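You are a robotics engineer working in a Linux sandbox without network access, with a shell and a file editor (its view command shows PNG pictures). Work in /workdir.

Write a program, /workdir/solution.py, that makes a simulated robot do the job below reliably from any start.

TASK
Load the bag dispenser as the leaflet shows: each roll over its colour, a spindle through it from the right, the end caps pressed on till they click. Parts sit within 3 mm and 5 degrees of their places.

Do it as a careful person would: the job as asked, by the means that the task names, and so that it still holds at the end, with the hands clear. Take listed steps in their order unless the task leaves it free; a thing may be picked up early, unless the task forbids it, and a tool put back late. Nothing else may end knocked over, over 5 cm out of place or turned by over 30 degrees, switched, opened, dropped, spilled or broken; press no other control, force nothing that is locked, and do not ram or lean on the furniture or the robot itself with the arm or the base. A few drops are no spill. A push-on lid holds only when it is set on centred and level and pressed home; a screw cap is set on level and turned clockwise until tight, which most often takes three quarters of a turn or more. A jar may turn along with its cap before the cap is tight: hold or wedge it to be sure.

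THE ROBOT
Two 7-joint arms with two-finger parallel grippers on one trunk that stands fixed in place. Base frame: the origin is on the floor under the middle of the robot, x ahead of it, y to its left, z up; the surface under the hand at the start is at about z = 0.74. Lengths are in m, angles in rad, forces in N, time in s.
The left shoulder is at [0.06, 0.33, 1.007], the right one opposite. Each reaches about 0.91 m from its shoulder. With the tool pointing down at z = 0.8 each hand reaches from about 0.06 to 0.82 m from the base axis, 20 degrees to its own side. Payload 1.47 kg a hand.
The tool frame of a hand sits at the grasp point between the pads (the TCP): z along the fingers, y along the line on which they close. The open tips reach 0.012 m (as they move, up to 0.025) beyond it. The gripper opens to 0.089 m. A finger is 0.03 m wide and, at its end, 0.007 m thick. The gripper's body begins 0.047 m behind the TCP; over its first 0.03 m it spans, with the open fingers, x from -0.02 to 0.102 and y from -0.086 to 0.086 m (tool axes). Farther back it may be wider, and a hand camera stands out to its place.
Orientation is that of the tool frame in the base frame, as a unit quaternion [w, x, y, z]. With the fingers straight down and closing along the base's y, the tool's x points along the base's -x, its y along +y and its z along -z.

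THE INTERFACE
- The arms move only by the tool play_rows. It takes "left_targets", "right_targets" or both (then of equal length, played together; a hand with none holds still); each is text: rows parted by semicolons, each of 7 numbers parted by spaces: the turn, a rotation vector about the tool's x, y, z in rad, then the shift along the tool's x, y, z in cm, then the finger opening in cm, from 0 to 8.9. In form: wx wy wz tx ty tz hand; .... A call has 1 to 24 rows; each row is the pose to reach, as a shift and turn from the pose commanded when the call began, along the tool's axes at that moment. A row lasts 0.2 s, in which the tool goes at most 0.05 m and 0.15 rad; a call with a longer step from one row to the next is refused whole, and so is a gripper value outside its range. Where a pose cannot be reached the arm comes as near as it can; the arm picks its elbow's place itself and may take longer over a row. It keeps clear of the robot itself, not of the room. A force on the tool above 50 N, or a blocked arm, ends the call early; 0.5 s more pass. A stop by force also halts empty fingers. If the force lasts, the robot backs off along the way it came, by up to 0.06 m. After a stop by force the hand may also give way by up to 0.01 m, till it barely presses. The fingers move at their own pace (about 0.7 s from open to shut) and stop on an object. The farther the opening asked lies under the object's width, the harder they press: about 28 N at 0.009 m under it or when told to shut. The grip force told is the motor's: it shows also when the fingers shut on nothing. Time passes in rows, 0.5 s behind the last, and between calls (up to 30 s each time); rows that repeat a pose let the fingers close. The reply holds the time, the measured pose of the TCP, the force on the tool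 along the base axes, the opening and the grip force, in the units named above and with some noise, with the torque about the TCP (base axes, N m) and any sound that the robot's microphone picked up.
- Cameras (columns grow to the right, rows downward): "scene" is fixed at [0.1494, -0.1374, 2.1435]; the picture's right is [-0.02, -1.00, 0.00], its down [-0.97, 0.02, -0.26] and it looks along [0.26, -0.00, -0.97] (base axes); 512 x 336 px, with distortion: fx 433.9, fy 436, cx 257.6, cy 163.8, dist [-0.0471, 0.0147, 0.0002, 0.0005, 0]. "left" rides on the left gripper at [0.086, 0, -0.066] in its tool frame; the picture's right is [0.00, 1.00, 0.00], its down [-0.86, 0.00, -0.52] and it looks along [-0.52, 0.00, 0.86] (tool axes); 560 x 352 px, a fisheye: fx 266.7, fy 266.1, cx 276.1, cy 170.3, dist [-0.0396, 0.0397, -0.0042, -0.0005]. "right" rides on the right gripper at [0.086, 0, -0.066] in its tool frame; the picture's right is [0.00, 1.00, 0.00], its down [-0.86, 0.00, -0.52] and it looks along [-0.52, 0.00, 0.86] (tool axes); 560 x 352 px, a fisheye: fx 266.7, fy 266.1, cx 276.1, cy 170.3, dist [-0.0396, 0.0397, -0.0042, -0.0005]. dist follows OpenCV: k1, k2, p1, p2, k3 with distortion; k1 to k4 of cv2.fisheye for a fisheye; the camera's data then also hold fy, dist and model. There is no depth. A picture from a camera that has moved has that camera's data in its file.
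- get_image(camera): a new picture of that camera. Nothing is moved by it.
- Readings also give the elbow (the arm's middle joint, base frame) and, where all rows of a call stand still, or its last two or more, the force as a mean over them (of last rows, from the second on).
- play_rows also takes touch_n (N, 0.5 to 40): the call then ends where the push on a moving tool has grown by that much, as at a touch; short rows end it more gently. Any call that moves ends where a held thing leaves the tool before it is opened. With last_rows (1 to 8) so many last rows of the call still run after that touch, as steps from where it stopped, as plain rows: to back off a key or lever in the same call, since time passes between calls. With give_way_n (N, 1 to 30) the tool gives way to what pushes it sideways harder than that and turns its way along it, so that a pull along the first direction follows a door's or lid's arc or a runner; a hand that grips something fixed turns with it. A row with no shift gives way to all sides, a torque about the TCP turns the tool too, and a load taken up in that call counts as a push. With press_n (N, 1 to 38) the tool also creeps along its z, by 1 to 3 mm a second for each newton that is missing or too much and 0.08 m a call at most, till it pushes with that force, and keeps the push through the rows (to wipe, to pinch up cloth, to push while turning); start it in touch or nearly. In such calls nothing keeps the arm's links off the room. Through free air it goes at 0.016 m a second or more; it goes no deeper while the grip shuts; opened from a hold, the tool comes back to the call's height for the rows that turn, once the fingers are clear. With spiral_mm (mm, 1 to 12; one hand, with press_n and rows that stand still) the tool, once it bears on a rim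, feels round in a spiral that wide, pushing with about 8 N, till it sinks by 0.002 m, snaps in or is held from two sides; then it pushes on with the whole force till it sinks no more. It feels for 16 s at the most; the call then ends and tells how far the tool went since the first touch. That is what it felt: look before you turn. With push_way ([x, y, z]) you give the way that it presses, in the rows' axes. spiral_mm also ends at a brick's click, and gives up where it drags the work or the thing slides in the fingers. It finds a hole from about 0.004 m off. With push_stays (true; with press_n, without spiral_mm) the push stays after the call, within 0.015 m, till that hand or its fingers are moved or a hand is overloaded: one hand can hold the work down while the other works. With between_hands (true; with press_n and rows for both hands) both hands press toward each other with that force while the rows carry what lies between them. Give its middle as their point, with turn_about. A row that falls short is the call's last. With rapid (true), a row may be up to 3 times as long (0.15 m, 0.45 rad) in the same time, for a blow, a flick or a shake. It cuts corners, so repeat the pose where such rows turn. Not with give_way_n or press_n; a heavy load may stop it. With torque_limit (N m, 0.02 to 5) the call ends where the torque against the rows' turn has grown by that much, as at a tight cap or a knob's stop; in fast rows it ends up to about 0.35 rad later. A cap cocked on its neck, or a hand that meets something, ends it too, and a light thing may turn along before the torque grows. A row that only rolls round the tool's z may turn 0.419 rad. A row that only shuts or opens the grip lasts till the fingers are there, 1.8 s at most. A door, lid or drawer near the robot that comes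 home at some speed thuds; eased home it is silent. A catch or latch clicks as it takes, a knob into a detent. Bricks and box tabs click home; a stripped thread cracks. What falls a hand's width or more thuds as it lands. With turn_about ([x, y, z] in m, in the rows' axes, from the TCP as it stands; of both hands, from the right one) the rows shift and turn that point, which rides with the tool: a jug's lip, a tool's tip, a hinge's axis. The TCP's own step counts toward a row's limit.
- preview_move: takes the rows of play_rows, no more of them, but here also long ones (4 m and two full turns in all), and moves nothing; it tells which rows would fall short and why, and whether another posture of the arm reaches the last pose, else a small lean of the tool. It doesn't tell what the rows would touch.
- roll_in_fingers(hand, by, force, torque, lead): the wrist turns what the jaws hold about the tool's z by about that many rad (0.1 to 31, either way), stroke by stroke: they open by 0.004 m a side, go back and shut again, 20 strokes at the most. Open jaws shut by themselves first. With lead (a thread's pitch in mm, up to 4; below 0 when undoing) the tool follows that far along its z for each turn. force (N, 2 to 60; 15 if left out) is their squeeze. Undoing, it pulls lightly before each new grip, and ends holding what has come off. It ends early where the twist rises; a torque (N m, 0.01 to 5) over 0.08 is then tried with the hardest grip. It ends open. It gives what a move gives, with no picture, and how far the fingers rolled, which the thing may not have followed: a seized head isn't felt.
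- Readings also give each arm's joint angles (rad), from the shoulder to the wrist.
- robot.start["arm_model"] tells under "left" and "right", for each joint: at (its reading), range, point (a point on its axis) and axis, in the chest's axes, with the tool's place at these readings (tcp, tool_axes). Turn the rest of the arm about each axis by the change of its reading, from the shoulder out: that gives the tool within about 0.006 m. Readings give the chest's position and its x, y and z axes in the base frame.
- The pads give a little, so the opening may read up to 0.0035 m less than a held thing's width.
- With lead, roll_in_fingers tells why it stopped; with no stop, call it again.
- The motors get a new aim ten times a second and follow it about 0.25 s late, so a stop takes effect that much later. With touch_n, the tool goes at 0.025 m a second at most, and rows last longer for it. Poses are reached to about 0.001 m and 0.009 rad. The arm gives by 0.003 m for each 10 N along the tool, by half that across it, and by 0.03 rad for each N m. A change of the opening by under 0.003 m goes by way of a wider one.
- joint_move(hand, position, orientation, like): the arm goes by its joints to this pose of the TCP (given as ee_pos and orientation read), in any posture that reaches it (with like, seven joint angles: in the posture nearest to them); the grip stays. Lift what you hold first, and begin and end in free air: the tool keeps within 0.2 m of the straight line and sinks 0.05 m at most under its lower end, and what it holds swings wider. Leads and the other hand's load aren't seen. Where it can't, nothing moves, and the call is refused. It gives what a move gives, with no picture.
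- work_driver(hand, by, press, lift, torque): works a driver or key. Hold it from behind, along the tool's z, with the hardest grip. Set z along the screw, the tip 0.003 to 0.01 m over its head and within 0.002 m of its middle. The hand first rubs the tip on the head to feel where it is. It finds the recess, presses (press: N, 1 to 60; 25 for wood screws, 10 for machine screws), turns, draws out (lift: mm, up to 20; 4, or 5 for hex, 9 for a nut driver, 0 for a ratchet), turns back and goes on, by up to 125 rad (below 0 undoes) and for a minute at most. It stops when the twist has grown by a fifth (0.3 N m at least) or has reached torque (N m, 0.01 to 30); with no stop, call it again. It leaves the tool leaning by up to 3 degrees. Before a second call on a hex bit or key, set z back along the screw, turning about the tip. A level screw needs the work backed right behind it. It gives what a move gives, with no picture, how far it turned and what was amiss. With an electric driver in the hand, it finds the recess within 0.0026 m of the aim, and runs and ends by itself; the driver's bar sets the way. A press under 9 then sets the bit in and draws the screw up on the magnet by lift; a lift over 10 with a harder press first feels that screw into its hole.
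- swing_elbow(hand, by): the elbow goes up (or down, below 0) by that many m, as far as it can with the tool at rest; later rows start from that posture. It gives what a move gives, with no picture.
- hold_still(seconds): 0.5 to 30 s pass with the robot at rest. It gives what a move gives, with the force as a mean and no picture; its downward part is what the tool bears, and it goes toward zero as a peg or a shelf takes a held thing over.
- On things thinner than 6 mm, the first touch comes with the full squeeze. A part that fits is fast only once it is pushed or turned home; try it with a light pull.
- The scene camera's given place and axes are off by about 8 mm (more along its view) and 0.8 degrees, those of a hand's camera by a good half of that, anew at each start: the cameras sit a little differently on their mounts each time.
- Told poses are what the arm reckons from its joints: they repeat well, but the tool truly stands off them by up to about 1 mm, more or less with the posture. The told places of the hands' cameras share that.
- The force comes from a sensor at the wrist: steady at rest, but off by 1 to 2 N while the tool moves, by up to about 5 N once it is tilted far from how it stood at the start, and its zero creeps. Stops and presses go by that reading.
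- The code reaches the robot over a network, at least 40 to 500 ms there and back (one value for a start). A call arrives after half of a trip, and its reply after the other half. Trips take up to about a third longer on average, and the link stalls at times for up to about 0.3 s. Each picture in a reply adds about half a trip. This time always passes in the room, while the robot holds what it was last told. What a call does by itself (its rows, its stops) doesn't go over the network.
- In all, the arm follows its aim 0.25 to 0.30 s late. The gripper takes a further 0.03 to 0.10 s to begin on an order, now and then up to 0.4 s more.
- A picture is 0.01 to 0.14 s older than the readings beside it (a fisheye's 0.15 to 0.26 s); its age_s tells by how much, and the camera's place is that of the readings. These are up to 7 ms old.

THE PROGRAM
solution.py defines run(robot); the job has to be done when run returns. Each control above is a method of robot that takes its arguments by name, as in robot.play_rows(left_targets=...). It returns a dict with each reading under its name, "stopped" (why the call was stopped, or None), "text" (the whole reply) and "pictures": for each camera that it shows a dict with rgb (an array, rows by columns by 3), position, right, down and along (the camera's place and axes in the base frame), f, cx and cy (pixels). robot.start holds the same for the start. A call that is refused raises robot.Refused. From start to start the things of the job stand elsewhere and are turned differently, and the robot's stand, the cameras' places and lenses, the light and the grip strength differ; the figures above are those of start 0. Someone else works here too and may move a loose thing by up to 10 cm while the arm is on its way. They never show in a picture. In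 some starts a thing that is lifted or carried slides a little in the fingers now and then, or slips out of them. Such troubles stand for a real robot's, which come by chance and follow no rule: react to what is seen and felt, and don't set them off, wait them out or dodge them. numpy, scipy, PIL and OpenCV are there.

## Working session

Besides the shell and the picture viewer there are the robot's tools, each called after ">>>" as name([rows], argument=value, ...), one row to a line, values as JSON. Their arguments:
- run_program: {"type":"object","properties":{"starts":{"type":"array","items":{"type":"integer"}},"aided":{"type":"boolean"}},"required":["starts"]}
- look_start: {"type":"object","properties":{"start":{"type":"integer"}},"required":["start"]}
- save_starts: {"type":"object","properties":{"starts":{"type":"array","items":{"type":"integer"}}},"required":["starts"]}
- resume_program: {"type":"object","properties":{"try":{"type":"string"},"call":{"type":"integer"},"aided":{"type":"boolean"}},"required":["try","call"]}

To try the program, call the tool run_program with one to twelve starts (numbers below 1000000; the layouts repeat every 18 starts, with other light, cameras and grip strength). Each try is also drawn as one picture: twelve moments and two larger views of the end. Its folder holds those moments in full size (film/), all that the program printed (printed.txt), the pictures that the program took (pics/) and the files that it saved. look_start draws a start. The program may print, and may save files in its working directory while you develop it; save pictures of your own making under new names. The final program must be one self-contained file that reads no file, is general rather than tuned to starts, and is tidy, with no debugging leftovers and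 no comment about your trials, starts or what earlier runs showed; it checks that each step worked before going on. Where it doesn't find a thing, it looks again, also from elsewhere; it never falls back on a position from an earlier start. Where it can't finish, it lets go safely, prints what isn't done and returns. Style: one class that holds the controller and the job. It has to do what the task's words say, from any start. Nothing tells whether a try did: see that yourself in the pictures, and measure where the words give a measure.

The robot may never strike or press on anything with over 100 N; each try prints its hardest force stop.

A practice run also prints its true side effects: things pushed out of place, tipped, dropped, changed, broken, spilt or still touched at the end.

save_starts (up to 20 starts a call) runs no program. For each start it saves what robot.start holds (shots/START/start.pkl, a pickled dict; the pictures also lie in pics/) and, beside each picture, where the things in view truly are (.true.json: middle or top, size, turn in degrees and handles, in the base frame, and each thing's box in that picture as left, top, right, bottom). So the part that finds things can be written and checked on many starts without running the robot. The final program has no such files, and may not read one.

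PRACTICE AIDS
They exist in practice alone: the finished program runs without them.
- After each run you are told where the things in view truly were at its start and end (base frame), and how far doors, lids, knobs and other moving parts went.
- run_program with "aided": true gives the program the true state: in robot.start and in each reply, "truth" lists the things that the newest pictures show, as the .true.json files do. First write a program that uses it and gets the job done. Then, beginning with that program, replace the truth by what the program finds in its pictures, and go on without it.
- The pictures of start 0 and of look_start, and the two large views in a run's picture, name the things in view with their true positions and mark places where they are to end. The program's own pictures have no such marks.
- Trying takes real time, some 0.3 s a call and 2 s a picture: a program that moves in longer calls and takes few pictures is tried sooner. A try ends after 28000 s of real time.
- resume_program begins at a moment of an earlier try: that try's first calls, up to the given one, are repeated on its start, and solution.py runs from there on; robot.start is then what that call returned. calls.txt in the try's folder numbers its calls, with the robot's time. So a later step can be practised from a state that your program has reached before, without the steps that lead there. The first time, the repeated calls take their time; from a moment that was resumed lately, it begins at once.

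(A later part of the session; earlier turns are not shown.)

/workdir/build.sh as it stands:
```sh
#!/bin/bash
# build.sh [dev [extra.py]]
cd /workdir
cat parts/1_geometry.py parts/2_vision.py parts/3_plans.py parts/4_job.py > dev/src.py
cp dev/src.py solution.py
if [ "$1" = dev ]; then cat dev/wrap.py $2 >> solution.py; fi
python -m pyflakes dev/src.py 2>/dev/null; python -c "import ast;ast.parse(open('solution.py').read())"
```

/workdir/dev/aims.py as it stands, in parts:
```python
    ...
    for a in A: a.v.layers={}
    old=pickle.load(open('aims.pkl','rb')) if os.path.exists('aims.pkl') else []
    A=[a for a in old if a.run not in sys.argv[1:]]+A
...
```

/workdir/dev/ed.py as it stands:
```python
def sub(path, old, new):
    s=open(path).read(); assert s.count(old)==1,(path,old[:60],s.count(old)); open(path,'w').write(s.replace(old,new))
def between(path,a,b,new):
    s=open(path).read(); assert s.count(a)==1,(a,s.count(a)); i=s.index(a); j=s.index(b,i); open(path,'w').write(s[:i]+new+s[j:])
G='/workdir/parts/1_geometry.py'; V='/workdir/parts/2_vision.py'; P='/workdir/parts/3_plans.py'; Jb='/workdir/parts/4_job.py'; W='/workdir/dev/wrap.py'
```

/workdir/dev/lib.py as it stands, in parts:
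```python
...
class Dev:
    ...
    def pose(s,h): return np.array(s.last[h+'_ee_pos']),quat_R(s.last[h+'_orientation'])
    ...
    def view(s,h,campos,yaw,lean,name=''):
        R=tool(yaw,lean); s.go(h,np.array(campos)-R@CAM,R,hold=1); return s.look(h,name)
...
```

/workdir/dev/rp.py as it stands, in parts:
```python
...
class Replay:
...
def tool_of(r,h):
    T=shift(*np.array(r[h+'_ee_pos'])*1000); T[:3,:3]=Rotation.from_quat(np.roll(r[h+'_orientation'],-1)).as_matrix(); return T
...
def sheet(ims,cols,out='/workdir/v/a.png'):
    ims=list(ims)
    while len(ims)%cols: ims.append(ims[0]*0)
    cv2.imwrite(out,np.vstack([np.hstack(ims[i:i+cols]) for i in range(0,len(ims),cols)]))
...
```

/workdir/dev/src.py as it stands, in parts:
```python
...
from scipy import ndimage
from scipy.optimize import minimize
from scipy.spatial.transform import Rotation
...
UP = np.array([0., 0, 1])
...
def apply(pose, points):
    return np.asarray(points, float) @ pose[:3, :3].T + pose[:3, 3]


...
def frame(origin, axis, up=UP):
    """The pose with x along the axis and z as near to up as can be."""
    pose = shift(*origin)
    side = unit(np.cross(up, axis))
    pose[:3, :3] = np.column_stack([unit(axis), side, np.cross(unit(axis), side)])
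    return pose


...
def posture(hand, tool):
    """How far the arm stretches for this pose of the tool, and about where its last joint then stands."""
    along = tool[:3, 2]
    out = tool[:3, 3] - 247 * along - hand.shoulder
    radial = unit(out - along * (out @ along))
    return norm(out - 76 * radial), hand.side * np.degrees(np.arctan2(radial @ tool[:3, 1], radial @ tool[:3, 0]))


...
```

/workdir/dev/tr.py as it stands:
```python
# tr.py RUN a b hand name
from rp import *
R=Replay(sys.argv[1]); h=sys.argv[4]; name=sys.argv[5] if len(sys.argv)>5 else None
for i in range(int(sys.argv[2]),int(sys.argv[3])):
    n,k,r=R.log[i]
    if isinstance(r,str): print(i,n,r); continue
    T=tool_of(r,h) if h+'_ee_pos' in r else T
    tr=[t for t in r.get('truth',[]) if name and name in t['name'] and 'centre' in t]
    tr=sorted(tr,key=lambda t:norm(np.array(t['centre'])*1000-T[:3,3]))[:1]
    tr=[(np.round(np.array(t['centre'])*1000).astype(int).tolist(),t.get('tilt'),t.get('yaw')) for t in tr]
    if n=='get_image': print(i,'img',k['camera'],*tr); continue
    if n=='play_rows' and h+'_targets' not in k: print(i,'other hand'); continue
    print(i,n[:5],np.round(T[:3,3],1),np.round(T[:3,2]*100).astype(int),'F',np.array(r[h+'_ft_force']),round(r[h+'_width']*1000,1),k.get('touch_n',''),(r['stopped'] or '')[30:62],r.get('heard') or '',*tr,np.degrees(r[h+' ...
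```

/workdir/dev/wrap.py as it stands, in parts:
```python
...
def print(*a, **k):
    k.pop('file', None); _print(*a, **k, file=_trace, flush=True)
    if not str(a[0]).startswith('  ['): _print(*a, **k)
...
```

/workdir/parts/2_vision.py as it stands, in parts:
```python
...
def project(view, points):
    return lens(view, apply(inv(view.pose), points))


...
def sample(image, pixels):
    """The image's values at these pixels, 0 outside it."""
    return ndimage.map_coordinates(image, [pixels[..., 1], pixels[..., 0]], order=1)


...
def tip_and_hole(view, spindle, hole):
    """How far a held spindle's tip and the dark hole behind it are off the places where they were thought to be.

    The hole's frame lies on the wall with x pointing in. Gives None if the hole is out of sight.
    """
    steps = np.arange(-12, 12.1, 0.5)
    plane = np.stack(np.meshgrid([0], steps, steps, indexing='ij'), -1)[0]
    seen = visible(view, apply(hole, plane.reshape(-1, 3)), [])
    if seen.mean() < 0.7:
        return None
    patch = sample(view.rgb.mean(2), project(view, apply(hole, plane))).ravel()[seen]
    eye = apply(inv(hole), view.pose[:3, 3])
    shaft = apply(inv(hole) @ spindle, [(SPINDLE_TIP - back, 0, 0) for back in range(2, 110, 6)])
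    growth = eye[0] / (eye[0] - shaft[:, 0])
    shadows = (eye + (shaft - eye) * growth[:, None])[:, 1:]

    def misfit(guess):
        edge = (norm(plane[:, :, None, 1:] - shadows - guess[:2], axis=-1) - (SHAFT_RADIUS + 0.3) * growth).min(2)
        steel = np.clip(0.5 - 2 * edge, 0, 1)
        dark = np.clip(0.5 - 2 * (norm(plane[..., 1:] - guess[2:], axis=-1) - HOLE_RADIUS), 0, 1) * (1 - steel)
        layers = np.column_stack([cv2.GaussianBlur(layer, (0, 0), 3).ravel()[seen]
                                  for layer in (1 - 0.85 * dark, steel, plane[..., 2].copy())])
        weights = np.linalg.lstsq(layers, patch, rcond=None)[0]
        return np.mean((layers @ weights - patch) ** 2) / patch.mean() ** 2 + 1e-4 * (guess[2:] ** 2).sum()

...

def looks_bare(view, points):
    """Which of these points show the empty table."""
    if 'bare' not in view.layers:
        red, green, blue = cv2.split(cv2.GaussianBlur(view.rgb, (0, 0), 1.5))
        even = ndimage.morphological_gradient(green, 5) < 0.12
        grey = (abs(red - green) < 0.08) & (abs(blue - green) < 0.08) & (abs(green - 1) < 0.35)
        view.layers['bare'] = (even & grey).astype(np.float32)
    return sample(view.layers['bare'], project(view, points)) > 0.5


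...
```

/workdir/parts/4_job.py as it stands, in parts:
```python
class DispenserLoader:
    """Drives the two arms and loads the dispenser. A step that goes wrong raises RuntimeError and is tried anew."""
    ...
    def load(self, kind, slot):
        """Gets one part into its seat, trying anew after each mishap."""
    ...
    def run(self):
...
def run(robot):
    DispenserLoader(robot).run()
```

View /workdir/v/a.png

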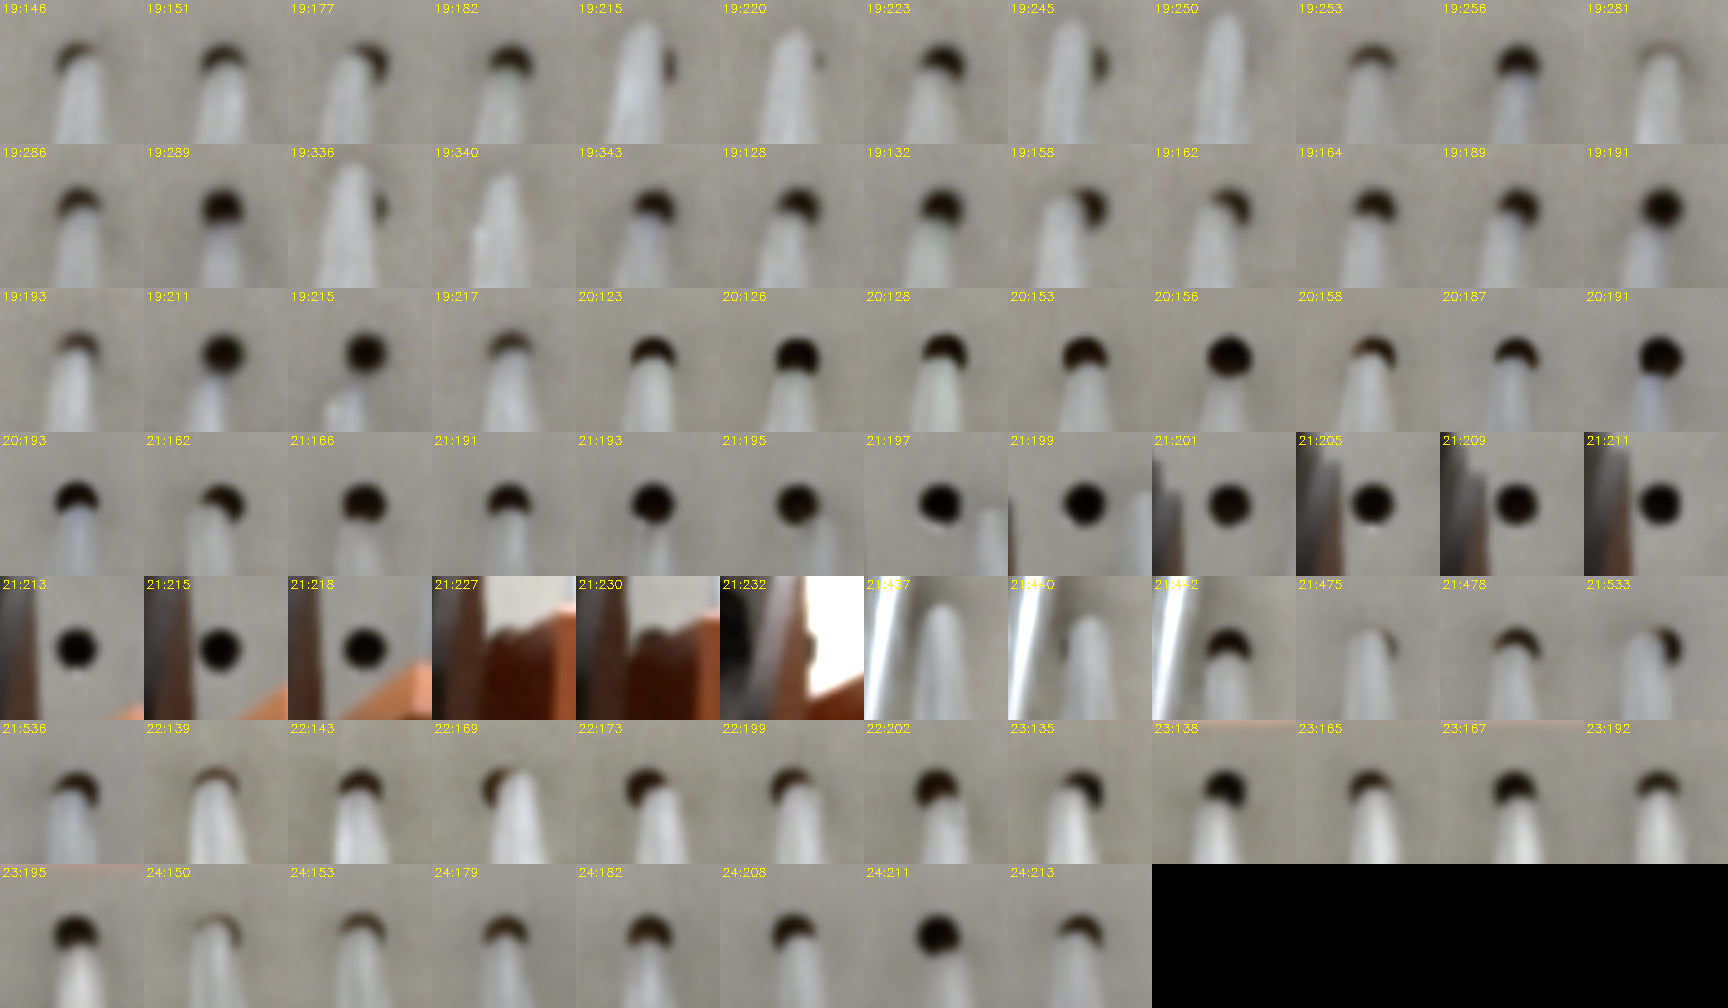

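```bash
cd /workdir/dev; cat > e.py <<'E'
from ed import *
sub(G,"from scipy.optimize import minimize","from scipy.optimize import minimize, nnls")
sub(V,"patch = sample(view.rgb.mean(2), project(view, apply(hole, plane))).ravel()[seen]","patch = sample(view.rgb @ (0, 0.3, 0.7), project(view, apply(hole, plane))).ravel()[seen]")
between(V,"        layers = np.column_stack([cv2.GaussianBlur(layer","def looks_bare",'''        layers = np.column_stack([cv2.GaussianBlur(layer, (0, 0), 3).ravel()[seen] for layer in (
            1 - 0.85 * dark + 0.1 * steel, steel, plane[..., 2] / 12, -plane[..., 2] / 12)])
        return (nnls(layers, patch)[1] / patch.mean()) ** 2 / len(patch) + guess ** 2 @ (5e-5, 1e-5, 1e-4, 1e-4)

    start = min((np.array([y, z, 0., 0]) for y in range(-6, 7, 2) for z in range(-8, 11, 2)), key=misfit)
    best = minimize(misfit, start, method='Nelder-Mead',
                    options={'initial_simplex': start + np.eye(5, 4), 'xatol': 0.1, 'maxfev': 200}).x
    return hole[:3, 1:3] @ np.clip(best[:2], (-4, -7), (4, 9)), hole[:3, 1:3] @ np.clip(best[2:], -3.5, 3.5)


''')
E
python e.py; cd ..; ./build.sh dev; cd dev
cat > t2.py <<'E'
from rp import *
A=pickle.load(open('aims.pkl','rb'))
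st=np.arange(-18,18,0.25); pl=np.stack(np.meshgrid([0],-st,-st,indexing='ij'),-1)[0].transpose(1,0,2)
ims=[]
for a in A:
    px=project(a.v,apply(a.hole,pl)); im=np.stack([sample(a.v.rgb[...,k],px) for k in(2,1,0)],-1)
    im=np.clip(im/np.median(im[:60])*150,0,255).astype(np.uint8).copy(); cv2.putText(im,f'{a.run[-2:]}:{a.v.i}',(2,12),0,.4,(0,255,255),1); ims.append(im)
    k=a.pose[:3,3]; pose=frame(k,a.hole[:3,3]-12*a.hole[:3,0]-2.5*UP-k)
    o=tip_and_hole(a.v,pose,a.hole)
    if o is None: continue
    eye=apply(inv(a.hole),a.v.pose[:3,3]); s=apply(inv(a.hole)@pose,(177,0,0)); g=eye[0]/(eye[0]-s[0]); s=(eye+(s-eye)*g)[1:]
    t=s+o[0]@a.hole[:3,1:3]; h=o[1]@a.hole[:3,1:3]
    for c,r,col in((t,4.3*g,(0,0,255)),(h,5.1,(0,255,0))): cv2.circle(im,tuple(np.round(((18-c)*4)*16).astype(int).tolist()),int(r*4*16),col,1,shift=4)
sheet(ims,12)
E
time python t2.py
```

```text
real	0m20.400s
user	0m20.364s
sys	0m0.139s
```

View /workdir/v/a.png

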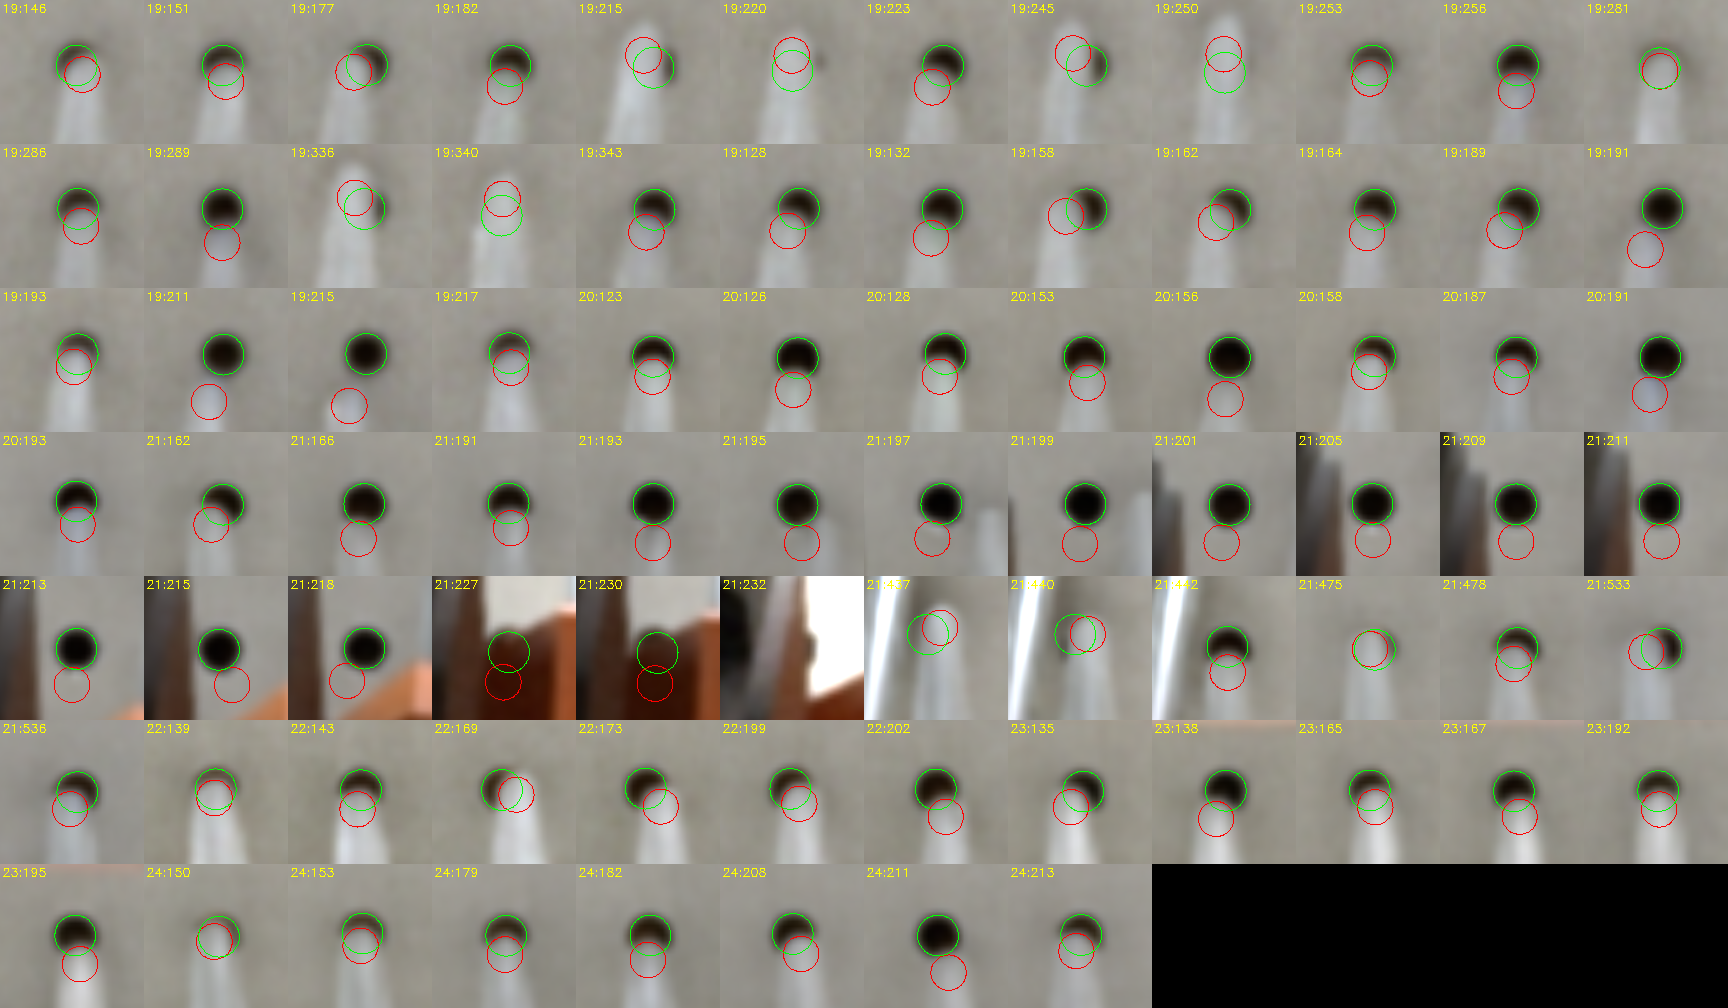

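```bash
cd /workdir/dev; python - <<'E'
from rp import *
R=Replay('010_start22')
seen={}
for n,k,r in R.log:
    if isinstance(r,dict):
        for t in r.get('truth') or []: seen.setdefault(t['name'],t)
for k,t in seen.items():
    if 'dispenser' in k or 'black' in k or 'place' in k: print(t)
print(list(seen))
E
grep -n -A14 "Trying" ../runs/010_start22/trace.txt | cut -c1-170; grep -B8 "Trying" ../runs/010_start22/trace.txt | cut -c1-170; tail -28 ../runs/010_start22/trace.txt | cut -c1-150
```

```text
{'name': 'black bag roll', 'centre': [0.555, 0.154, 0.769], 'size': [0.047, 0.047, 0.14], 'yaw': -23.0, 'tilt': 90, 'foot_top_z': [0.745, 0.792]}
{'name': 'dispenser leaflet', 'centre': [0.888, -0.226, 0.873], 'size': [0.42, 0.193, 0.265], 'yaw': -99.0, 'tilt': 0, 'foot_top_z': [0.74, 1.005]}
['green bag roll', 'spindle', 'black bag roll', 'blue bag roll', 'end cap', 'yellow cloth', 'pink cloth', 'roll board', 'dispenser leaflet', 'spindle rest', 'squeegee strip', 'front castor', 'hair comb', 'cloth tray', 'sole plate']
15:Trying again: there is no clear way for the left hand.
16-  [53-53] seat_error ['left', 'roll', 78] [0.9 2.9 0.1] (0.1s)
17-  [53-53] best_grasp ['left', 'roll'] cost 7.2 grip [-15.    0.    7.4] axis [64.3  0.  76.6] z [ 11.2 -76.6 -63.3] y [-98.5  -0.1 -17.4] (1.8s)
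18-  [53-58] take ['left', 'roll']  (0.1s)
19-  [58-59] measure_held ['left'] grip [-14.7   1.4   7. ] axis [114.3   0.9 137.7] | err [-1.3  0.2  1.4] yaw -0.2 tilt 90 (0.9s)
20-  [60-61] advance ['left', 2] 1.04 (0.0s)
21-  [53-64] centre_roll ['left', 78]  (2.7s)
22-  [66-66] seat_error ['left', 'roll', 78] [0.4 1.5 0. ] (0.1s)
23-  [51-66] check ['roll', 78] True (3.2s)
24-  [28-66] load ['roll', 78]  (13.0s)
25-  [68-72] inspect ['roll', 'black'] [552.3 154.3 769.8] axis [38.4 92.3 -0.4] q 0.89 | err [-2.7  0.3  0.8] yaw -0.6 tilt 90 (1.0s)
26-  [72-72] best_grasp ['left', 'roll'] cost 2.5 grip [15.   0.   7.4] axis [-86.6   0.   50. ] z [ 19.1  45.9 -86.8] y [-92.3  38.4   0. ] (1.5s)
27-  [72-78] take ['left', 'roll']  (0.1s)
28-  [80-81] measure_held ['left'] grip [14.8 -1.   7.8] axis [-156.     0.8   87.8] | err [-0.5  0.8  1.2] yaw -46.6 tilt 90 (1.0s)
29-  [83-84] advance ['left', 4] 0.88 (0.0s)
  [35-41] take ['left', 'roll']  (0.1s)
  [42-43] measure_held ['left'] grip [ 0.2  1.1 11.2] axis [-136.2   -0.1 -116.1] | err [-1.9  0.9  1.8] yaw 4.0 tilt 91 (1.0s)
  [45-46] advance ['left', 4] 1.69 (0.0s)
  [51-51] seat_error ['left', 'roll', 78] [0.8 2.9 0. ] (0.1s)
  [51-51] best_grasp ['left', 'roll'] cost 7.2 grip [15.   0.   7.4] axis [-64.3   0.   76.6] z [ 11.2 -76.6 -63.3] y [98.5  0.1 17.4] (1.7s)
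  [51-51] take ['left', 'roll', ''] !! there is no clear way for the left hand
  [51-51] centre_roll ['left', 78, ''] !! there is no clear way for the left hand
  [49-51] check ['roll', 78] !! there is no clear way for the left hand
Trying again: there is no clear way for the left hand.
  [296-299] check ['cap', 78] True (0.3s)
  [271-299] load ['cap', 78]  (3.7s)
  [301-301] seat_error ['left', 'cap', -78] [ 0.1  1.  -0. ] (0.1s)
  [299-301] check ['cap', -78] True (0.3s)
  [303-303] seat_error ['left', 'cap', 0] [ 0.1 -0.1 -0. ] (0.1s)
  [301-303] check ['cap', 0] True (0.3s)
  [305-305] seat_error ['left', 'cap', 78] [-0.2  1.4  0. ] (0.1s)
  [303-305] check ['cap', 78] True (0.3s)
  [307-307] seat_error ['left', 'roll', -78] [1.3 1.  0. ] (0.1s)
  [305-307] check ['roll', -78] True (0.3s)
  [309-309] seat_error ['left', 'roll', 0] [-0.5 -2.3 -0.1] (0.1s)
  [309-309] best_grasp ['left', 'roll'] cost 2.5 grip [15.   0.   7.4] axis [-86.6   0.   50. ] z [  0.1 -50.  -86.6] y [100.    0.1   0. ] (0.5s)
  [309-315] take ['left', 'roll']  (0.3s)
  [315-316] measure_held ['left'] grip [14.6  0.   9.9] axis [-155.     0.    89.5] | err [-0.  -1.5  0. ] yaw 31.8 tilt 90 (1.0s)
  [318-319] advance ['left', 2] -0.49 (0.0s)
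  [309-322] centre_roll ['left', 0]  (1.8s)
  [324-324] seat_error ['left', 'roll', 0] [-1.3 -1.3 -0. ] (0.1s)
  [307-324] check ['roll', 0] True (2.4s)
  [326-326] seat_error ['left', 'roll', 78] [1.  1.4 0. ] (0.1s)
  [324-326] check ['roll', 78] True (0.3s)
  [329-329] seat_error ['right', 'spindle', -78] [-0.4 -0.4  0.1] (0.1s)
  [326-329] check ['spindle', -78] True (0.3s)
  [331-331] seat_error ['right', 'spindle', 0] [0.  0.7 0. ] (0.1s)
  [329-331] check ['spindle', 0] True (0.3s)
  [333-333] seat_error ['right', 'spindle', 78] [ 0.4 -0.3  0. ] (0.1s)
  [331-333] check ['spindle', 78] True (0.3s)
The dispenser is loaded.
calls 334 pictures 94 cpu 61
```

```bash
cd /workdir/dev; python tr.py 010_start22 38 66 left blue j; python tr.py 010_start22 305 328 left black; cat ../runs/010_start22/printed.txt | head -20; ls ../runs/010_start22
```

```text
38 play_ [636.7 152.1 805.8] [-24 -59 -77] F [-1.4 -0.2 -0.2] 63.9    ([627, 124, 769], 90, -23.0) [  -5   47   13   81   30   69 -123]
39 play_ [628.1 131.5 779. ] [-24 -59 -77] F [-0.9 -0.5 -0.2] 63.9 5   ([627, 124, 769], 90, -23.0) [  -3   49   14   84   31   64 -123]
40 play_ [628.5 131.6 779.6] [-24 -59 -77] F [-0.7  0.   0. ] 47.3    ([626, 125, 769], 90, 33.0) [  -3   49   14   84   31   64 -123]
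41 play_ [ 684.8 -165.7  862.3] [ 13 -64 -75] F [-0.5 -0.2 -1.5] 47.3    ([687, -174, 852], 91, 177.0) [ 26  58  13  60  31  38 -84]
42 img left ([687, -174, 852], 91, 176.0)
43 play_ [ 686.  -166.1  861.1] [ 13 -65 -75] F [-0.9 -0.4 -1.8] 47.3    ([688, -174, 851], 91, 174.0) [ 26  59  13  59  31  38 -84]
44 play_ [ 685.9 -166.3  860.7] [ 13 -65 -75] F [-0.5 -0.6 -1.2] 47.3    ([688, -174, 851], 91, 173.0) [ 26  58  14  60  32  37 -85]
45 play_ [ 686.9 -167.1  807.2] [ 14 -65 -75] F [-1.   0.1  0. ] 47.3 4 the force on the tool changed by  ([689, -175, 797], 90, -180.0) [ 27  64  13  58  34  34 -89]
46 play_ [ 687.  -167.   807.2] [ 14 -65 -74] F [-1.   0.1  0.2] 49.6    ([690, -175, 797], 90, 180.0) [ 27  64  13  58  34  34 -89]
47 play_ [ 687.  -167.   807.2] [ 14 -65 -74] F [-1.1  0.  -0.2] 63.6    ([691, -175, 797], 90, -180.0) [ 27  64  13  58  34  34 -89]
48 play_ [ 678.1 -127.9  851.9] [ 14 -65 -74] F [-0.5 -0.5  0.1] 63.6    ([691, -175, 797], 90, -180.0) [ 22  52  15  72  36  34 -92]
49 play_ [ 635.5 -138.2  905. ] [ 39 -31 -87] F [-0.2 -0.6  0.1] 88.7    ([691, -175, 797], 90, -180.0) [ 41  39  -3  85   3  27 -98]
50 img left ([691, -175, 797], 90, -180.0)
51 play_ [ 635.5 -138.1  904.9] [ 39 -31 -87] F [-0.3 -0.6  0.1] 88.7    ([691, -175, 797], 90, -180.0) [ 41  39  -3  85   3  27 -98]
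52 img left ([691, -175, 797], 90, -180.0)
53 play_ [ 679.3 -132.5  850.5] [ 11 -77 -63] F [-0.5 -0.5 -0.1] 63.6    ([691, -175, 797], 90, -180.0) [  15   56   24   72   43   32 -104]
54 img left ([691, -175, 797], 90, -180.0)
55 play_ [ 681.8 -152.4  835.4] [ 11 -76 -63] F [-1.2 -0.9  0.3] 63.6    ([691, -175, 797], 90, -180.0) [  17   60   23   67   42   32 -102]
56 play_ [ 686.2 -178.9  814. ] [ 11 -77 -63] F [-0.6 -0.4  0. ] 63.6 5   ([691, -175, 797], 90, -180.0) [ 21  66  22  58  40  32 -99]
57 play_ [ 686.3 -178.9  814.2] [ 11 -77 -63] F [-0.5 -0.5  0.2] 47.6    ([689, -175, 797], 90, 180.0) [ 21  66  22  58  40  32 -99]
58 img left ([689, -175, 797], 90, 180.0)
59 play_ [ 684.3 -178.5  814.1] [ 12 -77 -63] F [-1.   0.  -0.2] 47.6    ([687, -175, 797], 90, 178.0) [  21   66   23   60   41   31 -101]
60 play_ [ 684.5 -178.4  813.9] [ 12 -77 -62] F [ 0.1 -0.8  0.6] 47.6 3 the force on the tool changed by  ([688, -175, 797], 90, 180.0) [  21   66   23   60   41   31 -101]
61 play_ [ 684.5 -178.4  813.7] [ 12 -77 -62] F [-0.4 -0.3 -0.2] 50.3    ([689, -175, 797], 90, 180.0) [  21   66   23   60   41   31 -101]
62 play_ [ 684.5 -178.4  813.9] [ 12 -77 -62] F [-0.7 -0.3  0. ] 64.3    ([689, -175, 797], 90, 0.0) [  21   66   23   60   41   31 -101]
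63 play_ [ 677.3 -132.1  851.4] [ 12 -77 -62] F [-0.9 -0.3  0.4] 64.3    ([689, -175, 797], 90, 0.0) [  13   55   26   74   43   31 -105]
64 play_ [ 635.3 -137.4  904.4] [ 39 -31 -87] F [-0.2 -0.2  0.4] 88.7    ([689, -175, 797], 90, 0.0) [  38   39    2   85   -2   27 -109]
65 img left ([689, -175, 797], 90, 0.0)
305 play_ [ 506.2 -153.1  916.3] [ 18 -19 -97] F [-0.1 -0.2  0.2] 88.7    ([608, -174, 797], 90, 0.0) 
306 img left ([608, -174, 797], 90, 0.0)
307 play_ [ 582.7 -154.8  916.7] [ 19 -17 -97] F [ 0.1 -0.4  0.1] 88.7    ([608, -174, 797], 90, 0.0) 
308 img left ([608, -174, 797], 90, 0.0)
309 play_ [ 504.4 -127.9  878.5] [-36  -6 -93] F [-0.6  0.3 -0.5] 63.9    ([608, -174, 797], 90, 0.0) 
310 play_ [ 605.7 -153.3  862.7] [  0 -50 -87] F [-0.6 -0.1 -0.2] 63.9    ([608, -174, 797], 90, 0.0) 
311 img left ([608, -174, 797], 90, 0.0)
312 play_ [ 605.6 -167.4  841. ] [ -1 -50 -87] F [-0.6 -0.8 -0.1] 63.9    ([608, -174, 797], 90, 0.0) 
313 play_ [ 604.9 -183.9  810.8] [ -1 -50 -87] F [-0.3  0.   0.3] 63.9 5   ([608, -174, 797], 90, 0.0) 
314 play_ [ 607.7 -183.2  812.9] [  0 -50 -87] F [ 2.4 -0.1  1.7] 47.3    ([608, -174, 797], 90, 147.0) 
315 img left ([608, -174, 797], 90, 147.0)
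316 play_ [ 607.7 -182.3  813.3] [  1 -50 -87] F [ 2.3 -1.  -0.5] 47.3    ([608, -173, 798], 90, 156.0) 
317 play_ [ 607.6 -182.2  813.3] [  1 -50 -87] F [ 2.  -0.8 -0.2] 47.3    ([608, -173, 798], 90, 156.0) 
318 play_ [ 607.8 -182.2  812.4] [  1 -50 -87] F [ 2.  -0.6  2. ] 47.3 3   ([608, -173, 797], 90, 179.0) 
319 play_ [ 607.6 -182.5  811.3] [  0 -50 -87] F [-0.6 -0.3  0.4] 49.6    ([608, -173, 797], 90, 180.0) 
320 play_ [ 607.6 -182.4  811.3] [  0 -50 -87] F [-0.4 -0.2  0.1] 63.6    ([608, -173, 797], 90, 180.0) 
321 play_ [ 606.8 -152.7  863.1] [  0 -49 -87] F [-0.4 -0.4 -0.2] 63.6    ([608, -173, 797], 90, 180.0) 
322 play_ [ 585.2 -150.3  917. ] [ 19 -17 -97] F [ 0.  -0.1  0.2] 88.7    ([608, -173, 797], 90, 180.0) 
323 img left ([608, -173, 797], 90, 180.0)
324 play_ [ 639.7 -133.   904.7] [ 39 -32 -87] F [-0.2 -0.2  0.1] 88.7    ([608, -173, 797], 90, 180.0) 
325 img left ([608, -173, 797], 90, 180.0)
326 play_ [379.7 509.8 998.4] [   0    0 -100] F [-0.4 -0.2 -0.1] 88.7    ([608, -173, 797], 90, 180.0) 
327 other hand
Trying again: there is no clear way for the left hand.
The dispenser is loaded.
calls 334 pictures 94 cpu 61
calls.txt
film
film.png
log.pkl
pics
printed.txt
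solution.py
trace.txt
```

```bash
cd /workdir/dev; python sm.py 010 'calibrate' ; python sm.py 009 'calibrate'; python sm.py 010_start22 'inspect|measure_held'
```

```text
== 010_start21
  [1-14] calibrate ['right'] [ 559.4 -175.7  740.2] -0.12 mount [ 1.   2.1 -2.5] [0.3 0.6 0.5] (0.3s)
  [14-27] calibrate ['left'] [ 561.2 -174.2  740.2] 0.02 mount [-0.3  1.4  6.3] [-0.2 -0.5  0.6] (0.3s)
== 010_start22
  [1-15] calibrate ['right'] [ 610.8 -174.6  740.1] 0.04 mount [ 3.  -0.1  2.2] [-0.   0.6 -0.2] (0.3s)
  [15-28] calibrate ['left'] [ 608.  -174.4  740. ] 0.06 mount [ 1.4  1.3 11.3] [-0.4  0.1 -0.1] (0.3s)
== 010_start23
  [1-14] calibrate ['right'] [ 610.1 -175.9  740. ] -0.02 mount [  1.2   6.7 -11.3] [-0.1 -0.2 -0.2] (0.3s)
  [14-27] calibrate ['left'] [ 609.5 -173.6  740.3] -0.12 mount [-0.2  1.7  5.7] [-0.5 -0.1 -0.3] (0.3s)
== 010_start24
  [1-17] calibrate ['right'] [ 611.9 -175.7  740.1] -0.20 mount [ 1.4 -3.  -2. ] [-0.9 -0.1 -0.2] (0.3s)
  [17-30] calibrate ['left'] [ 609.1 -173.2  740.1] 0.02 mount [ 1.6  2.7 -1. ] [ 0.1  0.1 -0.4] (0.3s)
== 009_start19
  [1-14] calibrate ['right'] [559.2 -73.5 739.9] -0.11 mount [-3.2  1.  -1.7] [ 0.1 -0.2 -0.4] (0.2s)
  [14-27] calibrate ['left'] [559.1 -76.2 740. ] 0.13 mount [ 3.1  3.1 -3.6] [-0.2  0.3 -0.5] (0.3s)
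== 009_start20
  [1-17] calibrate ['right'] [ 560.2 -174.9  740.2] -0.01 mount [-2.7 -3.5  7.8] [0.3 0.6 0.5] (0.3s)
  [17-30] calibrate ['left'] [ 558.4 -173.7  740.5] 0.29 mount [ 1.5 -0.4  4.7] [0.2 0.7 0.1] (0.3s)
== 010_start22
  [30-35] inspect ['roll', 'blue'] [624.9 124.5 769.3] axis [38.2 92.4  0.8] q 0.92 | err [-2.1  0.5  0.3] yaw 0.5 tilt 90 (1.2s)
  [42-43] measure_held ['left'] grip [ 0.2  1.1 11.2] axis [-136.2   -0.1 -116.1] | err [-1.9  0.9  1.8] yaw 4.0 tilt 91 (1.0s)
  [58-59] measure_held ['left'] grip [-14.7   1.4   7. ] axis [114.3   0.9 137.7] | err [-1.3  0.2  1.4] yaw -0.2 tilt 90 (0.9s)
  [68-72] inspect ['roll', 'black'] [552.3 154.3 769.8] axis [38.4 92.3 -0.4] q 0.89 | err [-2.7  0.3  0.8] yaw -0.6 tilt 90 (1.0s)
  [80-81] measure_held ['left'] grip [14.8 -1.   7.8] axis [-156.     0.8   87.8] | err [-0.5  0.8  1.2] yaw -46.6 tilt 90 (1.0s)
  [94-95] measure_held ['left'] grip [15.4  0.   9.2] axis [-155.     0.    89.5] | err [-0.2 -0.9  0.2] yaw 1.4 tilt 90 (1.0s)
  [105-109] inspect ['roll', 'green'] [695.9  94.6 769.4] axis [38.4 92.3 -0.2] q 0.99 | err [-2.1 -0.4  0.4] yaw -0.6 tilt 90 (2.5s)
  [116-117] measure_held ['left'] grip [0.2 1.9 7.8] axis [176.1  -0.3  32.1] | err [-1.7  0.6  0.8] yaw 15.2 tilt 90 (1.2s)
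  [127-133] inspect ['spindle', 'orange'] [ 536.1 -538.7  761.7] axis [13.7 99.1  0. ] q 0.97 | err [0.6 0.  0.7] yaw 0.2 tilt 90 (6.8s)
  [139-140] measure_held ['right'] grip [-9.4  0.  20.2] axis [-168.2    0.    61.2] | err [ 0.9 -1.2  0.3] yaw -4.3 tilt 90 (0.2s)
  [156-163] inspect ['spindle', 'orange'] [ 478.3 -530.7  761.8] axis [12.7 99.2  0. ] q 0.99 | err [0.  0.1 0.8] yaw 0.7 tilt 90 (4.7s)
  [169-170] measure_held ['right'] grip [-9.7  0.  17.1] axis [-168.2    0.    61.2] | err [-0.5  0.   0.4] yaw 5.9 tilt 90 (0.2s)
  [186-193] inspect ['spindle', 'orange'] [ 418.7 -522.6  761.8] axis [12.6 99.2  0.9] q 1.00 | err [-0.6  0.2  1.5] yaw 0.8 tilt 90 (3.2s)
  [199-200] measure_held ['right'] grip [-9.9  0.  17.1] axis [-168.2    0.    61.2] | err [-0.8 -0.2  1.3] yaw -4.9 tilt 90 (0.2s)
  [215-221] inspect ['cap', 'orange'] [557.7 -16.1 753.3] axis [ 18.8 -98.2   1.4] q 1.00 | err [-2.3  0.9  0.3] yaw 1.8 tilt 90 (2.8s)
  [231-232] measure_held ['left'] grip [ 8.   1.4 20.7] axis [179.    0.   -0.2] | err [-1.7  2.4 -2.4] yaw -168.7 tilt 89 (0.2s)
  [243-250] inspect ['cap', 'orange'] [666.5 -59.4 752.7] axis [  8.2 -99.7  -0.7] q 0.97 | err [-1.5  0.6 -0.3] yaw 2.7 tilt 90 (3.6s)
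  [260-261] measure_held ['left'] grip [ 9.3  1.3 21.5] axis [176.5   0.   29.8] | err [-1.4  1.6 -0.5] yaw 80.1 tilt 90 (0.2s)
  [273-280] inspect ['cap', 'orange'] [713.4 -10.6 752.7] axis [ 54.8 -83.7   0. ] q 1.00 | err [-1.6  0.4 -0.3] yaw 2.2 tilt 90 (2.5s)
  [289-290] measure_held ['left'] grip [ 9.8  1.3 22.2] axis [176.8   0.   28.2] | err [-0.9  1.7 -1.5] yaw -88.0 tilt 91 (0.2s)
  [315-316] measure_held ['left'] grip [14.6  0.   9.9] axis [-155.     0.    89.5] | err [-0.  -1.5  0. ] yaw 31.8 tilt 90 (1.0s)
```

```bash
cd /workdir/dev; grep -h swing ../runs/010_start2[234]/trace.txt; grep swing ../runs/010_start21/trace.txt | head -20; grep -B4 "out of reach" ../runs/010_start21/trace.txt | cut -c1-200 | head; python tr.py 010_start24 0 18 right none j
```

```text
  [13] swing right [ 40.2  20.6 -24.7 103.1   9.7  58.4  56.6]
  [31] swing left [ 30.5  33.5 -27.7  67.1  14.7  82.8 110.1]
  [28] swing left [ 58.9  46.6 -19.5  69.7  16.6  50.1 110.8]
  [123] swing right [ 44.3  -5.1 -71.5 111.6  -4.8  70.1 124.5]
  [5] swing right [  71.4   16.6  -52.6   88.1    6.8   74.4 -138.3]
  [12] swing right [ 64.6  16.2 -48.6 125.6  29.8  20.6 -21.8]
  [15] swing right [ 38.4  20.9 -22.4 102.    9.2  58.9  57.1]
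  [116] swing left [ 47.1  15.3 -35.5  94.    9.4  73.6  54.7]
  [28] swing left [ 64.1  51.4 -27.6  60.3  23.5  65.2 108.4]
  [151] swing right [  5.8   6.6 -24.8 125.6   3.6  48.2 113.8]
  [366] swing right [-158.4  -23.4  140.1  115.6   34.4   58.2   58.9]
  [369] swing right [-147.   -14.6  129.4   97.8   11.4   73.3   40. ]
  [372] swing right [-141.1  -12.9  132.9  121.8   11.9   49.8   30.2]
  [375] swing right [-147.5  -11.6  139.8  121.9    9.7   49.5  -73.3]
  [378] swing right [-156.6    9.1  140.   157.3  -50.2    0.3  -57.7]
  [381] swing right [-142.7  -12.3  131.8  115.2   10.7   57.1  -61.3]
  [384] swing right [-135.4   -0.7  134.5  128.4  -17.7   44.7 -109.1]
  [388] swing right [-141.5  -12.6  130.2  115.1   11.6   57.3   42.9]
  [399] swing right [-167.8  -30.6  136.7  112.2   54.6   73.5   38. ]
  [402] swing right [-147.4  -18.2  129.    94.3   14.6   74.7   24.1]
  [405] swing right [-139.3  -12.9  131.1  122.    12.7   50.1   14.6]
  [408] swing right [-148.2  -10.8  140.7  122.4    8.8   49.4  -87.6]
  [411] swing right [-153.     9.3  135.8  157.1  -54.     0.3  -84.6]
  [414] swing right [-138.2  -13.4  127.6  115.1   12.5   57.4  -91.7]
  [417] swing right [-163.4   14.8  150.8  155.6  -28.7    8.5  -91.4]
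  [420] swing right [-147.4  -11.4  137.4  114.9    9.1   57.1   15.5]
  [423] swing right [-173.3  -35.9  140.9   90.8   24.9   62.1    6.2]
  [426] swing right [-172.5  -36.4  139.8   90.5   25.8   62.7  -99.1]
  [437-438] measure_held ['right'] grip [-10.3   0.   16.8] axis [-168.2    0.    61.2] | err [-0.8 -1.1 -4.1] yaw -40.1 tilt 87 (0.2s)
  [439-443] aim_spindle ['right'] grip [-10.3   0.   16.8] axis [-170.8   -2.3   53.4] | err [-0.4 -0.9  0.6] yaw 12.7 tilt 91 (0.6s)
  [444-445] advance ['right'] 148.59 (0.0s)
  [445-446] advance ['right', -24] 55.09 (0.0s)
Trying again: the right hand did not get there: out of reach.
0 start [ 418.5 -198.1 1023.4] [   0    0 -100] F [0. 0. 0.] 88.7    [  80  -31  -49  125  -23   77 -139]
1 other hand
2 play_ [ 573.1  -99.9 1071.4] [ 16  -6 -99] F [ 0.  -0.4  0.1] 88.7    [  77   19  -60   88   11   75 -141]
3 img right
4 swing [ 573.1 -100.  1071.3] [ 16  -6 -99] F [ 0.  -0.3  0.3] 88.7    [  71   17  -53   88    7   74 -138]
5 play_ [ 616.1  -34.9 1071.4] [ 12 -12 -98] F [0.1 0.  0.2] 88.7    [  57   39  -48   56   19   91 -117]
6 img right
7 play_ [ 594.4 -241.   894.3] [  7  25 -97] F [0.2 0.  0. ] 88.7    [ 55  25 -57 111  43  59 -98]
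8 img right
9 play_ [ 606.2 -178.4  894.7] [ 41  11 -91] F [ 0.1 -0.2  0.1] 88.7    [ 83  29 -70 123  55  30 -38]
10 img right
11 swing [ 606.2 -178.2  894.4] [ 41  11 -91] F [ 0.2 -0.2  0. ] 88.7    [ 65  16 -49 126  30  21 -22]
12 play_ [ 585.2 -150.5  903.9] [   0    0 -100] F [ 0.4 -0.2  0. ] 88.7    [ 67  33 -59 101  31  65  43]
13 img right
14 swing [ 585.3 -150.9  904.6] [   0    0 -100] F [ 0.1  0.  -0.2] 88.7    [ 38  21 -22 102   9  59  57]
15 play_ [ 619.6 -128.8  885.4] [   0    0 -100] F [ 0.5 -0.2  0.1] 88.7    [ 43  31 -29  92  17  61 109]
16 img right
17 play_ [ 379.5 -510.1  999.4] [   0    0 -100] F [-0.1 -0.1 -0.2] 88.7    [ 25 -32 -45 132 -23  73 126]
```

```bash
cd /workdir/dev; python - <<'E'
from rp import *
R=Replay('010_start21')
m=R.start['arm_model']['right']; print({k:type(v) for k,v in m.items()} if isinstance(m,dict) else m)
for h in('left','right'):
    m=R.start['arm_model'][h]
    print([np.degrees(j['range']).round().tolist() for j in m['joints']])
E
python tr.py 010_start21 340 370 right none j | grep -v img; python tr.py 010_start21 440 452 right none j | grep -v img
```

```text
{'at': <class 'list'>, 'range': <class 'list'>, 'point': <class 'list'>, 'axis': <class 'list'>, 'slides': <class 'list'>, 'tcp': <class 'list'>, 'tool_axes': <class 'list'>}
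340 play_ [ 540.5 -390.9  807.3] [ -1  28 -96] F [-0.2 -0.2 -0.2] 42.3    [-32  20  20 121  13  45  76]
341 play_ [ 540.1 -380.9  773.5] [ -1  28 -96] F [-0.1  0.  -0.2] 42.3 5   [-30  24  19 122  12  39  76]
342 play_ [ 539.6 -380.9  774. ] [ -1  28 -96] F [ 0.  -0.2  0.4] 26.3    [-30  24  19 122  12  39  76]
343 play_ [ 539.2 -393.9  773.9] [  0  28 -96] F [-0.4 -0.3  0.1] 26.3 8  the force on the tool changed b  [-31  24  19 122  13  40  74]
344 play_ [ 539.4 -393.5  773.8] [  0  28 -96] F [-0.3 -0.1 -0.2] 28.8    [-31  24  19 122  13  40  74]
345 play_ [ 539.5 -393.5  773.9] [  0  28 -96] F [-0.2  0.  -0.2] 42.0    [-31  24  19 122  13  40  74]
346 play_ [ 540.1 -410.5  831.4] [  0  28 -96] F [-0.1 -0.1 -0.4] 42.0    [-33  18  19 119  14  49  73]
347 play_ [ 540.4 -436.6 1009.4] [   0    0 -100] F [-0.3 -0.1 -0.3] 88.8    [-29   3  17 107  -1  70  78]
349 play_ [ 538.9 -380.6  876.8] [   0    0 -100] F [-0.2 -0.2 -0.3] 88.8    [-24   9  18 122  -3  49  87]
351 play_ [ 540.1 -379.7  877. ] [   0    0 -100] F [-0.4 -0.2 -0.1] 88.8    [-35  10  30 122  -7  50 -16]
353 play_ [ 480.1 -371.6  859.8] [ 50  -5 -87] F [-0.4  0.  -0.2] 88.8    [  -5   -9   -2  161   -5   -3 -122]
355 play_ [ 527.9 -400.6  844.6] [-29   9 -95] F [-0.2 -0.3 -0.1] 41.7    [-138  -41  117  104   36   79   12]
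356 play_ [ 541.6 -409.6  831.5] [ -4  26 -96] F [ 0.   0.1 -0.1] 41.7    [-135  -42  110  113   55   72   46]
358 play_ [ 540.9 -402.   807.2] [ -4  26 -96] F [-0.4 -0.1 -0.3] 41.7    [-136  -44  113  114   58   70   45]
359 play_ [ 539.7 -393.5  774.1] [ -4  26 -96] F [-0.3 -0.1  0. ] 41.7 5   [-137  -46  117  116   61   67   44]
360 play_ [ 539.8 -393.5  774.4] [ -4  26 -96] F [-0.4 -0.1  0.4] 26.3    [-137  -45  117  116   61   67   44]
361 play_ [ 539.5 -397.9  774.4] [ -4  27 -96] F [-1.   0.1  3. ] 26.3 8  the force on the tool changed b  [-138  -46  117  115   61   67   43]
362 play_ [ 539.3 -398.   774.2] [ -3  26 -97] F [-0.1 -1.1  2.5] 29.1    [-138  -46  117  116   61   67   43]
363 play_ [ 538.8 -397.2  773.6] [ -3  26 -96] F [-1.3  0.3  1.1] 42.0    [-138  -46  117  116   62   67   43]
364 play_ [ 540.5 -412.6  831.2] [ -4  27 -96] F [-0.2 -0.1 -0.3] 42.0    [-136  -41  110  113   55   72   46]
365 swing [ 541.  -412.3  831.1] [ -4  26 -96] F [-0.3 -0.3 -0.1] 42.0    [-158  -23  140  116   34   58   59]
366 play_ [ 575.7 -439.  1008.7] [   0   -1 -100] F [-0.1 -0.1  0. ] 88.8    [-147  -15  129   98   11   73   40]
368 swing [ 575.6 -439.  1008.5] [   0    0 -100] F [-0.3 -0.1  0. ] 88.8    [-147  -15  129   98   11   73   40]
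369 play_ [ 540.2 -385.   876. ] [   0   -1 -100] F [-0.1 -0.1  0. ] 88.8    [-141  -13  133  122   12   50   30]Traceback (most recent call last):
  File "<stdin>", line 6, in <module>
KeyError: 'joints'
Traceback (most recent call last):
  File "/workdir/dev/tr.py", line 7, in <module>
    T=tool_of(r,h) if h+'_ee_pos' in r else T
                                            ^
NameError: name 'T' is not defined
```

```bash
cd /workdir/dev; python - <<'E'
from rp import *
R=Replay('010_start21')
for h in('left','right'):
    print(np.degrees(R.start['arm_model'][h]['range']).round().tolist())
# statistics of postures over all runs
for run in ['010_start21','010_start22','010_start23','010_start24']:
    R=Replay(run); J=DispenserLoader(R)
    for h in('left','right'):
        Q=[];
        for n,k,r in R.log:
            if n=='play_rows' and h+'_targets' in k: Q.append([*np.degrees(r[h+'_joint angles']),posture(J.hands[h],tool_of(r,h))[0]])
        Q=np.array(Q); print(run,h,Q.min(0).round(),Q.max(0).round())
Q=Q[np.argsort(Q[:,7])]; print(Q[::12][:,[3,7]].round().T)
E
python tr.py 010_start21 443 452 right none j | grep -v img; grep -n "" ../runs/010_start21/calls.txt | sed -n '1,3p;366,370p' | cut -c1-150
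```

```text
[[-175.0, 175.0], [-116.0, 118.0], [-175.0, 175.0], [-3.0, 181.0], [-175.0, 175.0], [-95.0, 178.0], [-175.0, 175.0]]
[[-175.0, 175.0], [-116.0, 118.0], [-175.0, 175.0], [-3.0, 181.0], [-175.0, 175.0], [-95.0, 178.0], [-175.0, 175.0]]
010_start21 left [   2.  -39.  -58.   55.  -31.   -3. -145.  275.] [ 83.  62.  25. 153.  74.  84. 110. 624.]
010_start21 right [-177.  -71.  -61.   67.  -54.   -3. -135.  218.] [ 54.  53. 167. 162.  91. 107. 131. 597.]
010_start22 left [  -6.  -31. -151.   47.  -33.   11. -137.  338.] [117.  66.  26. 133.  75.  96. 104. 632.]
010_start22 right [ -26.  -32.  -59.   58.  -23.   -1. -132.  216.] [ 68.  54.   3. 165. 106.  88. 126. 619.]
010_start23 left [   1.  -43.  -60.   51.  -34.   21. -143.  369.] [ 80.  66.  22. 131.  70.  84. 109. 627.]
010_start23 right [ -20.  -38.  -72.   57.  -30.   -1. -129.  218.] [ 64.  55.   3. 165. 116.  89. 130. 620.]
010_start24 left [   5.  -38.  -73.   52.  -29.    8. -150.  267.] [ 89.  66.  10. 146. 102.  85. 105. 628.]
010_start24 right [ -13.  -32.  -70.   46. -123.    1. -141.  201.] [ 83.  61. -19. 150. 131. 103. 126. 635.]
[[150. 123. 119. 106.  98.  86.  82.  72.]
 [201. 401. 433. 478. 507. 544. 558. 590.]]
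443 play_ [ 559.3 -455.9  811.4] [  0  30 -95] F [ 0.1  0.1 -0.6] 26.3    [-150  -43  119  107   56   72   34]
444 play_ [ 560.1 -428.1  811.7] [  0  30 -95] F [-0.1 -0.1 -0.5] 26.3 5   [-146  -41  120  110   56   69   37]
445 play_ [ 560.7 -334.6  814.6] [  0  30 -95] F [ 0.  -0.1  0.2] 26.0 8  the force on the tool changed b  [-132  -37  118  115   57   65   45]
446 play_ [ 560.9 -325.   816.4] [  0  28 -96] F [ -0.2 -26.4   6. ] 26.0    [-130  -37  117  116   57   64   47]
447 play_ [ 561.2 -325.2  816. ] [ -1  30 -95] F [ 1.3 -1.  -0.3] 26.0 8  the force on the tool changed b  [-131  -38  118  115   57   65   46]
448 play_ [ 561.2 -324.9  816.3] [ -1  29 -96] F [-0.1 -0.5  0.1] 28.8    [-131  -38  118  115   57   65   46]
449 play_ [ 561.1 -324.9  816.3] [ -1  29 -96] F [-0.2 -0.3  0. ] 41.7    [-131  -38  118  115   57   65   46]
450 play_ [ 561.5 -342.9  873.9] [ -1  29 -96] F [ 0.  -0.2 -0.2] 42.0    [-128  -33  111  112   51   71   49]
451 swing [ 561.6 -342.7  873.6] [ -1  29 -96] F [ 0.  -0.3  0.1] 42.0    [-145  -20  134  114   36   61   58]
1:1 4.1 s play_rows
2:2 6.3 s play_rows
3:3 6.5 s get_image
366:366 719.5 s play_rows
367:367 719.8 s get_image
368:368 721.2 s swing_elbow
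369:369 723.4 s play_rows
370:370 723.5 s get_image
```

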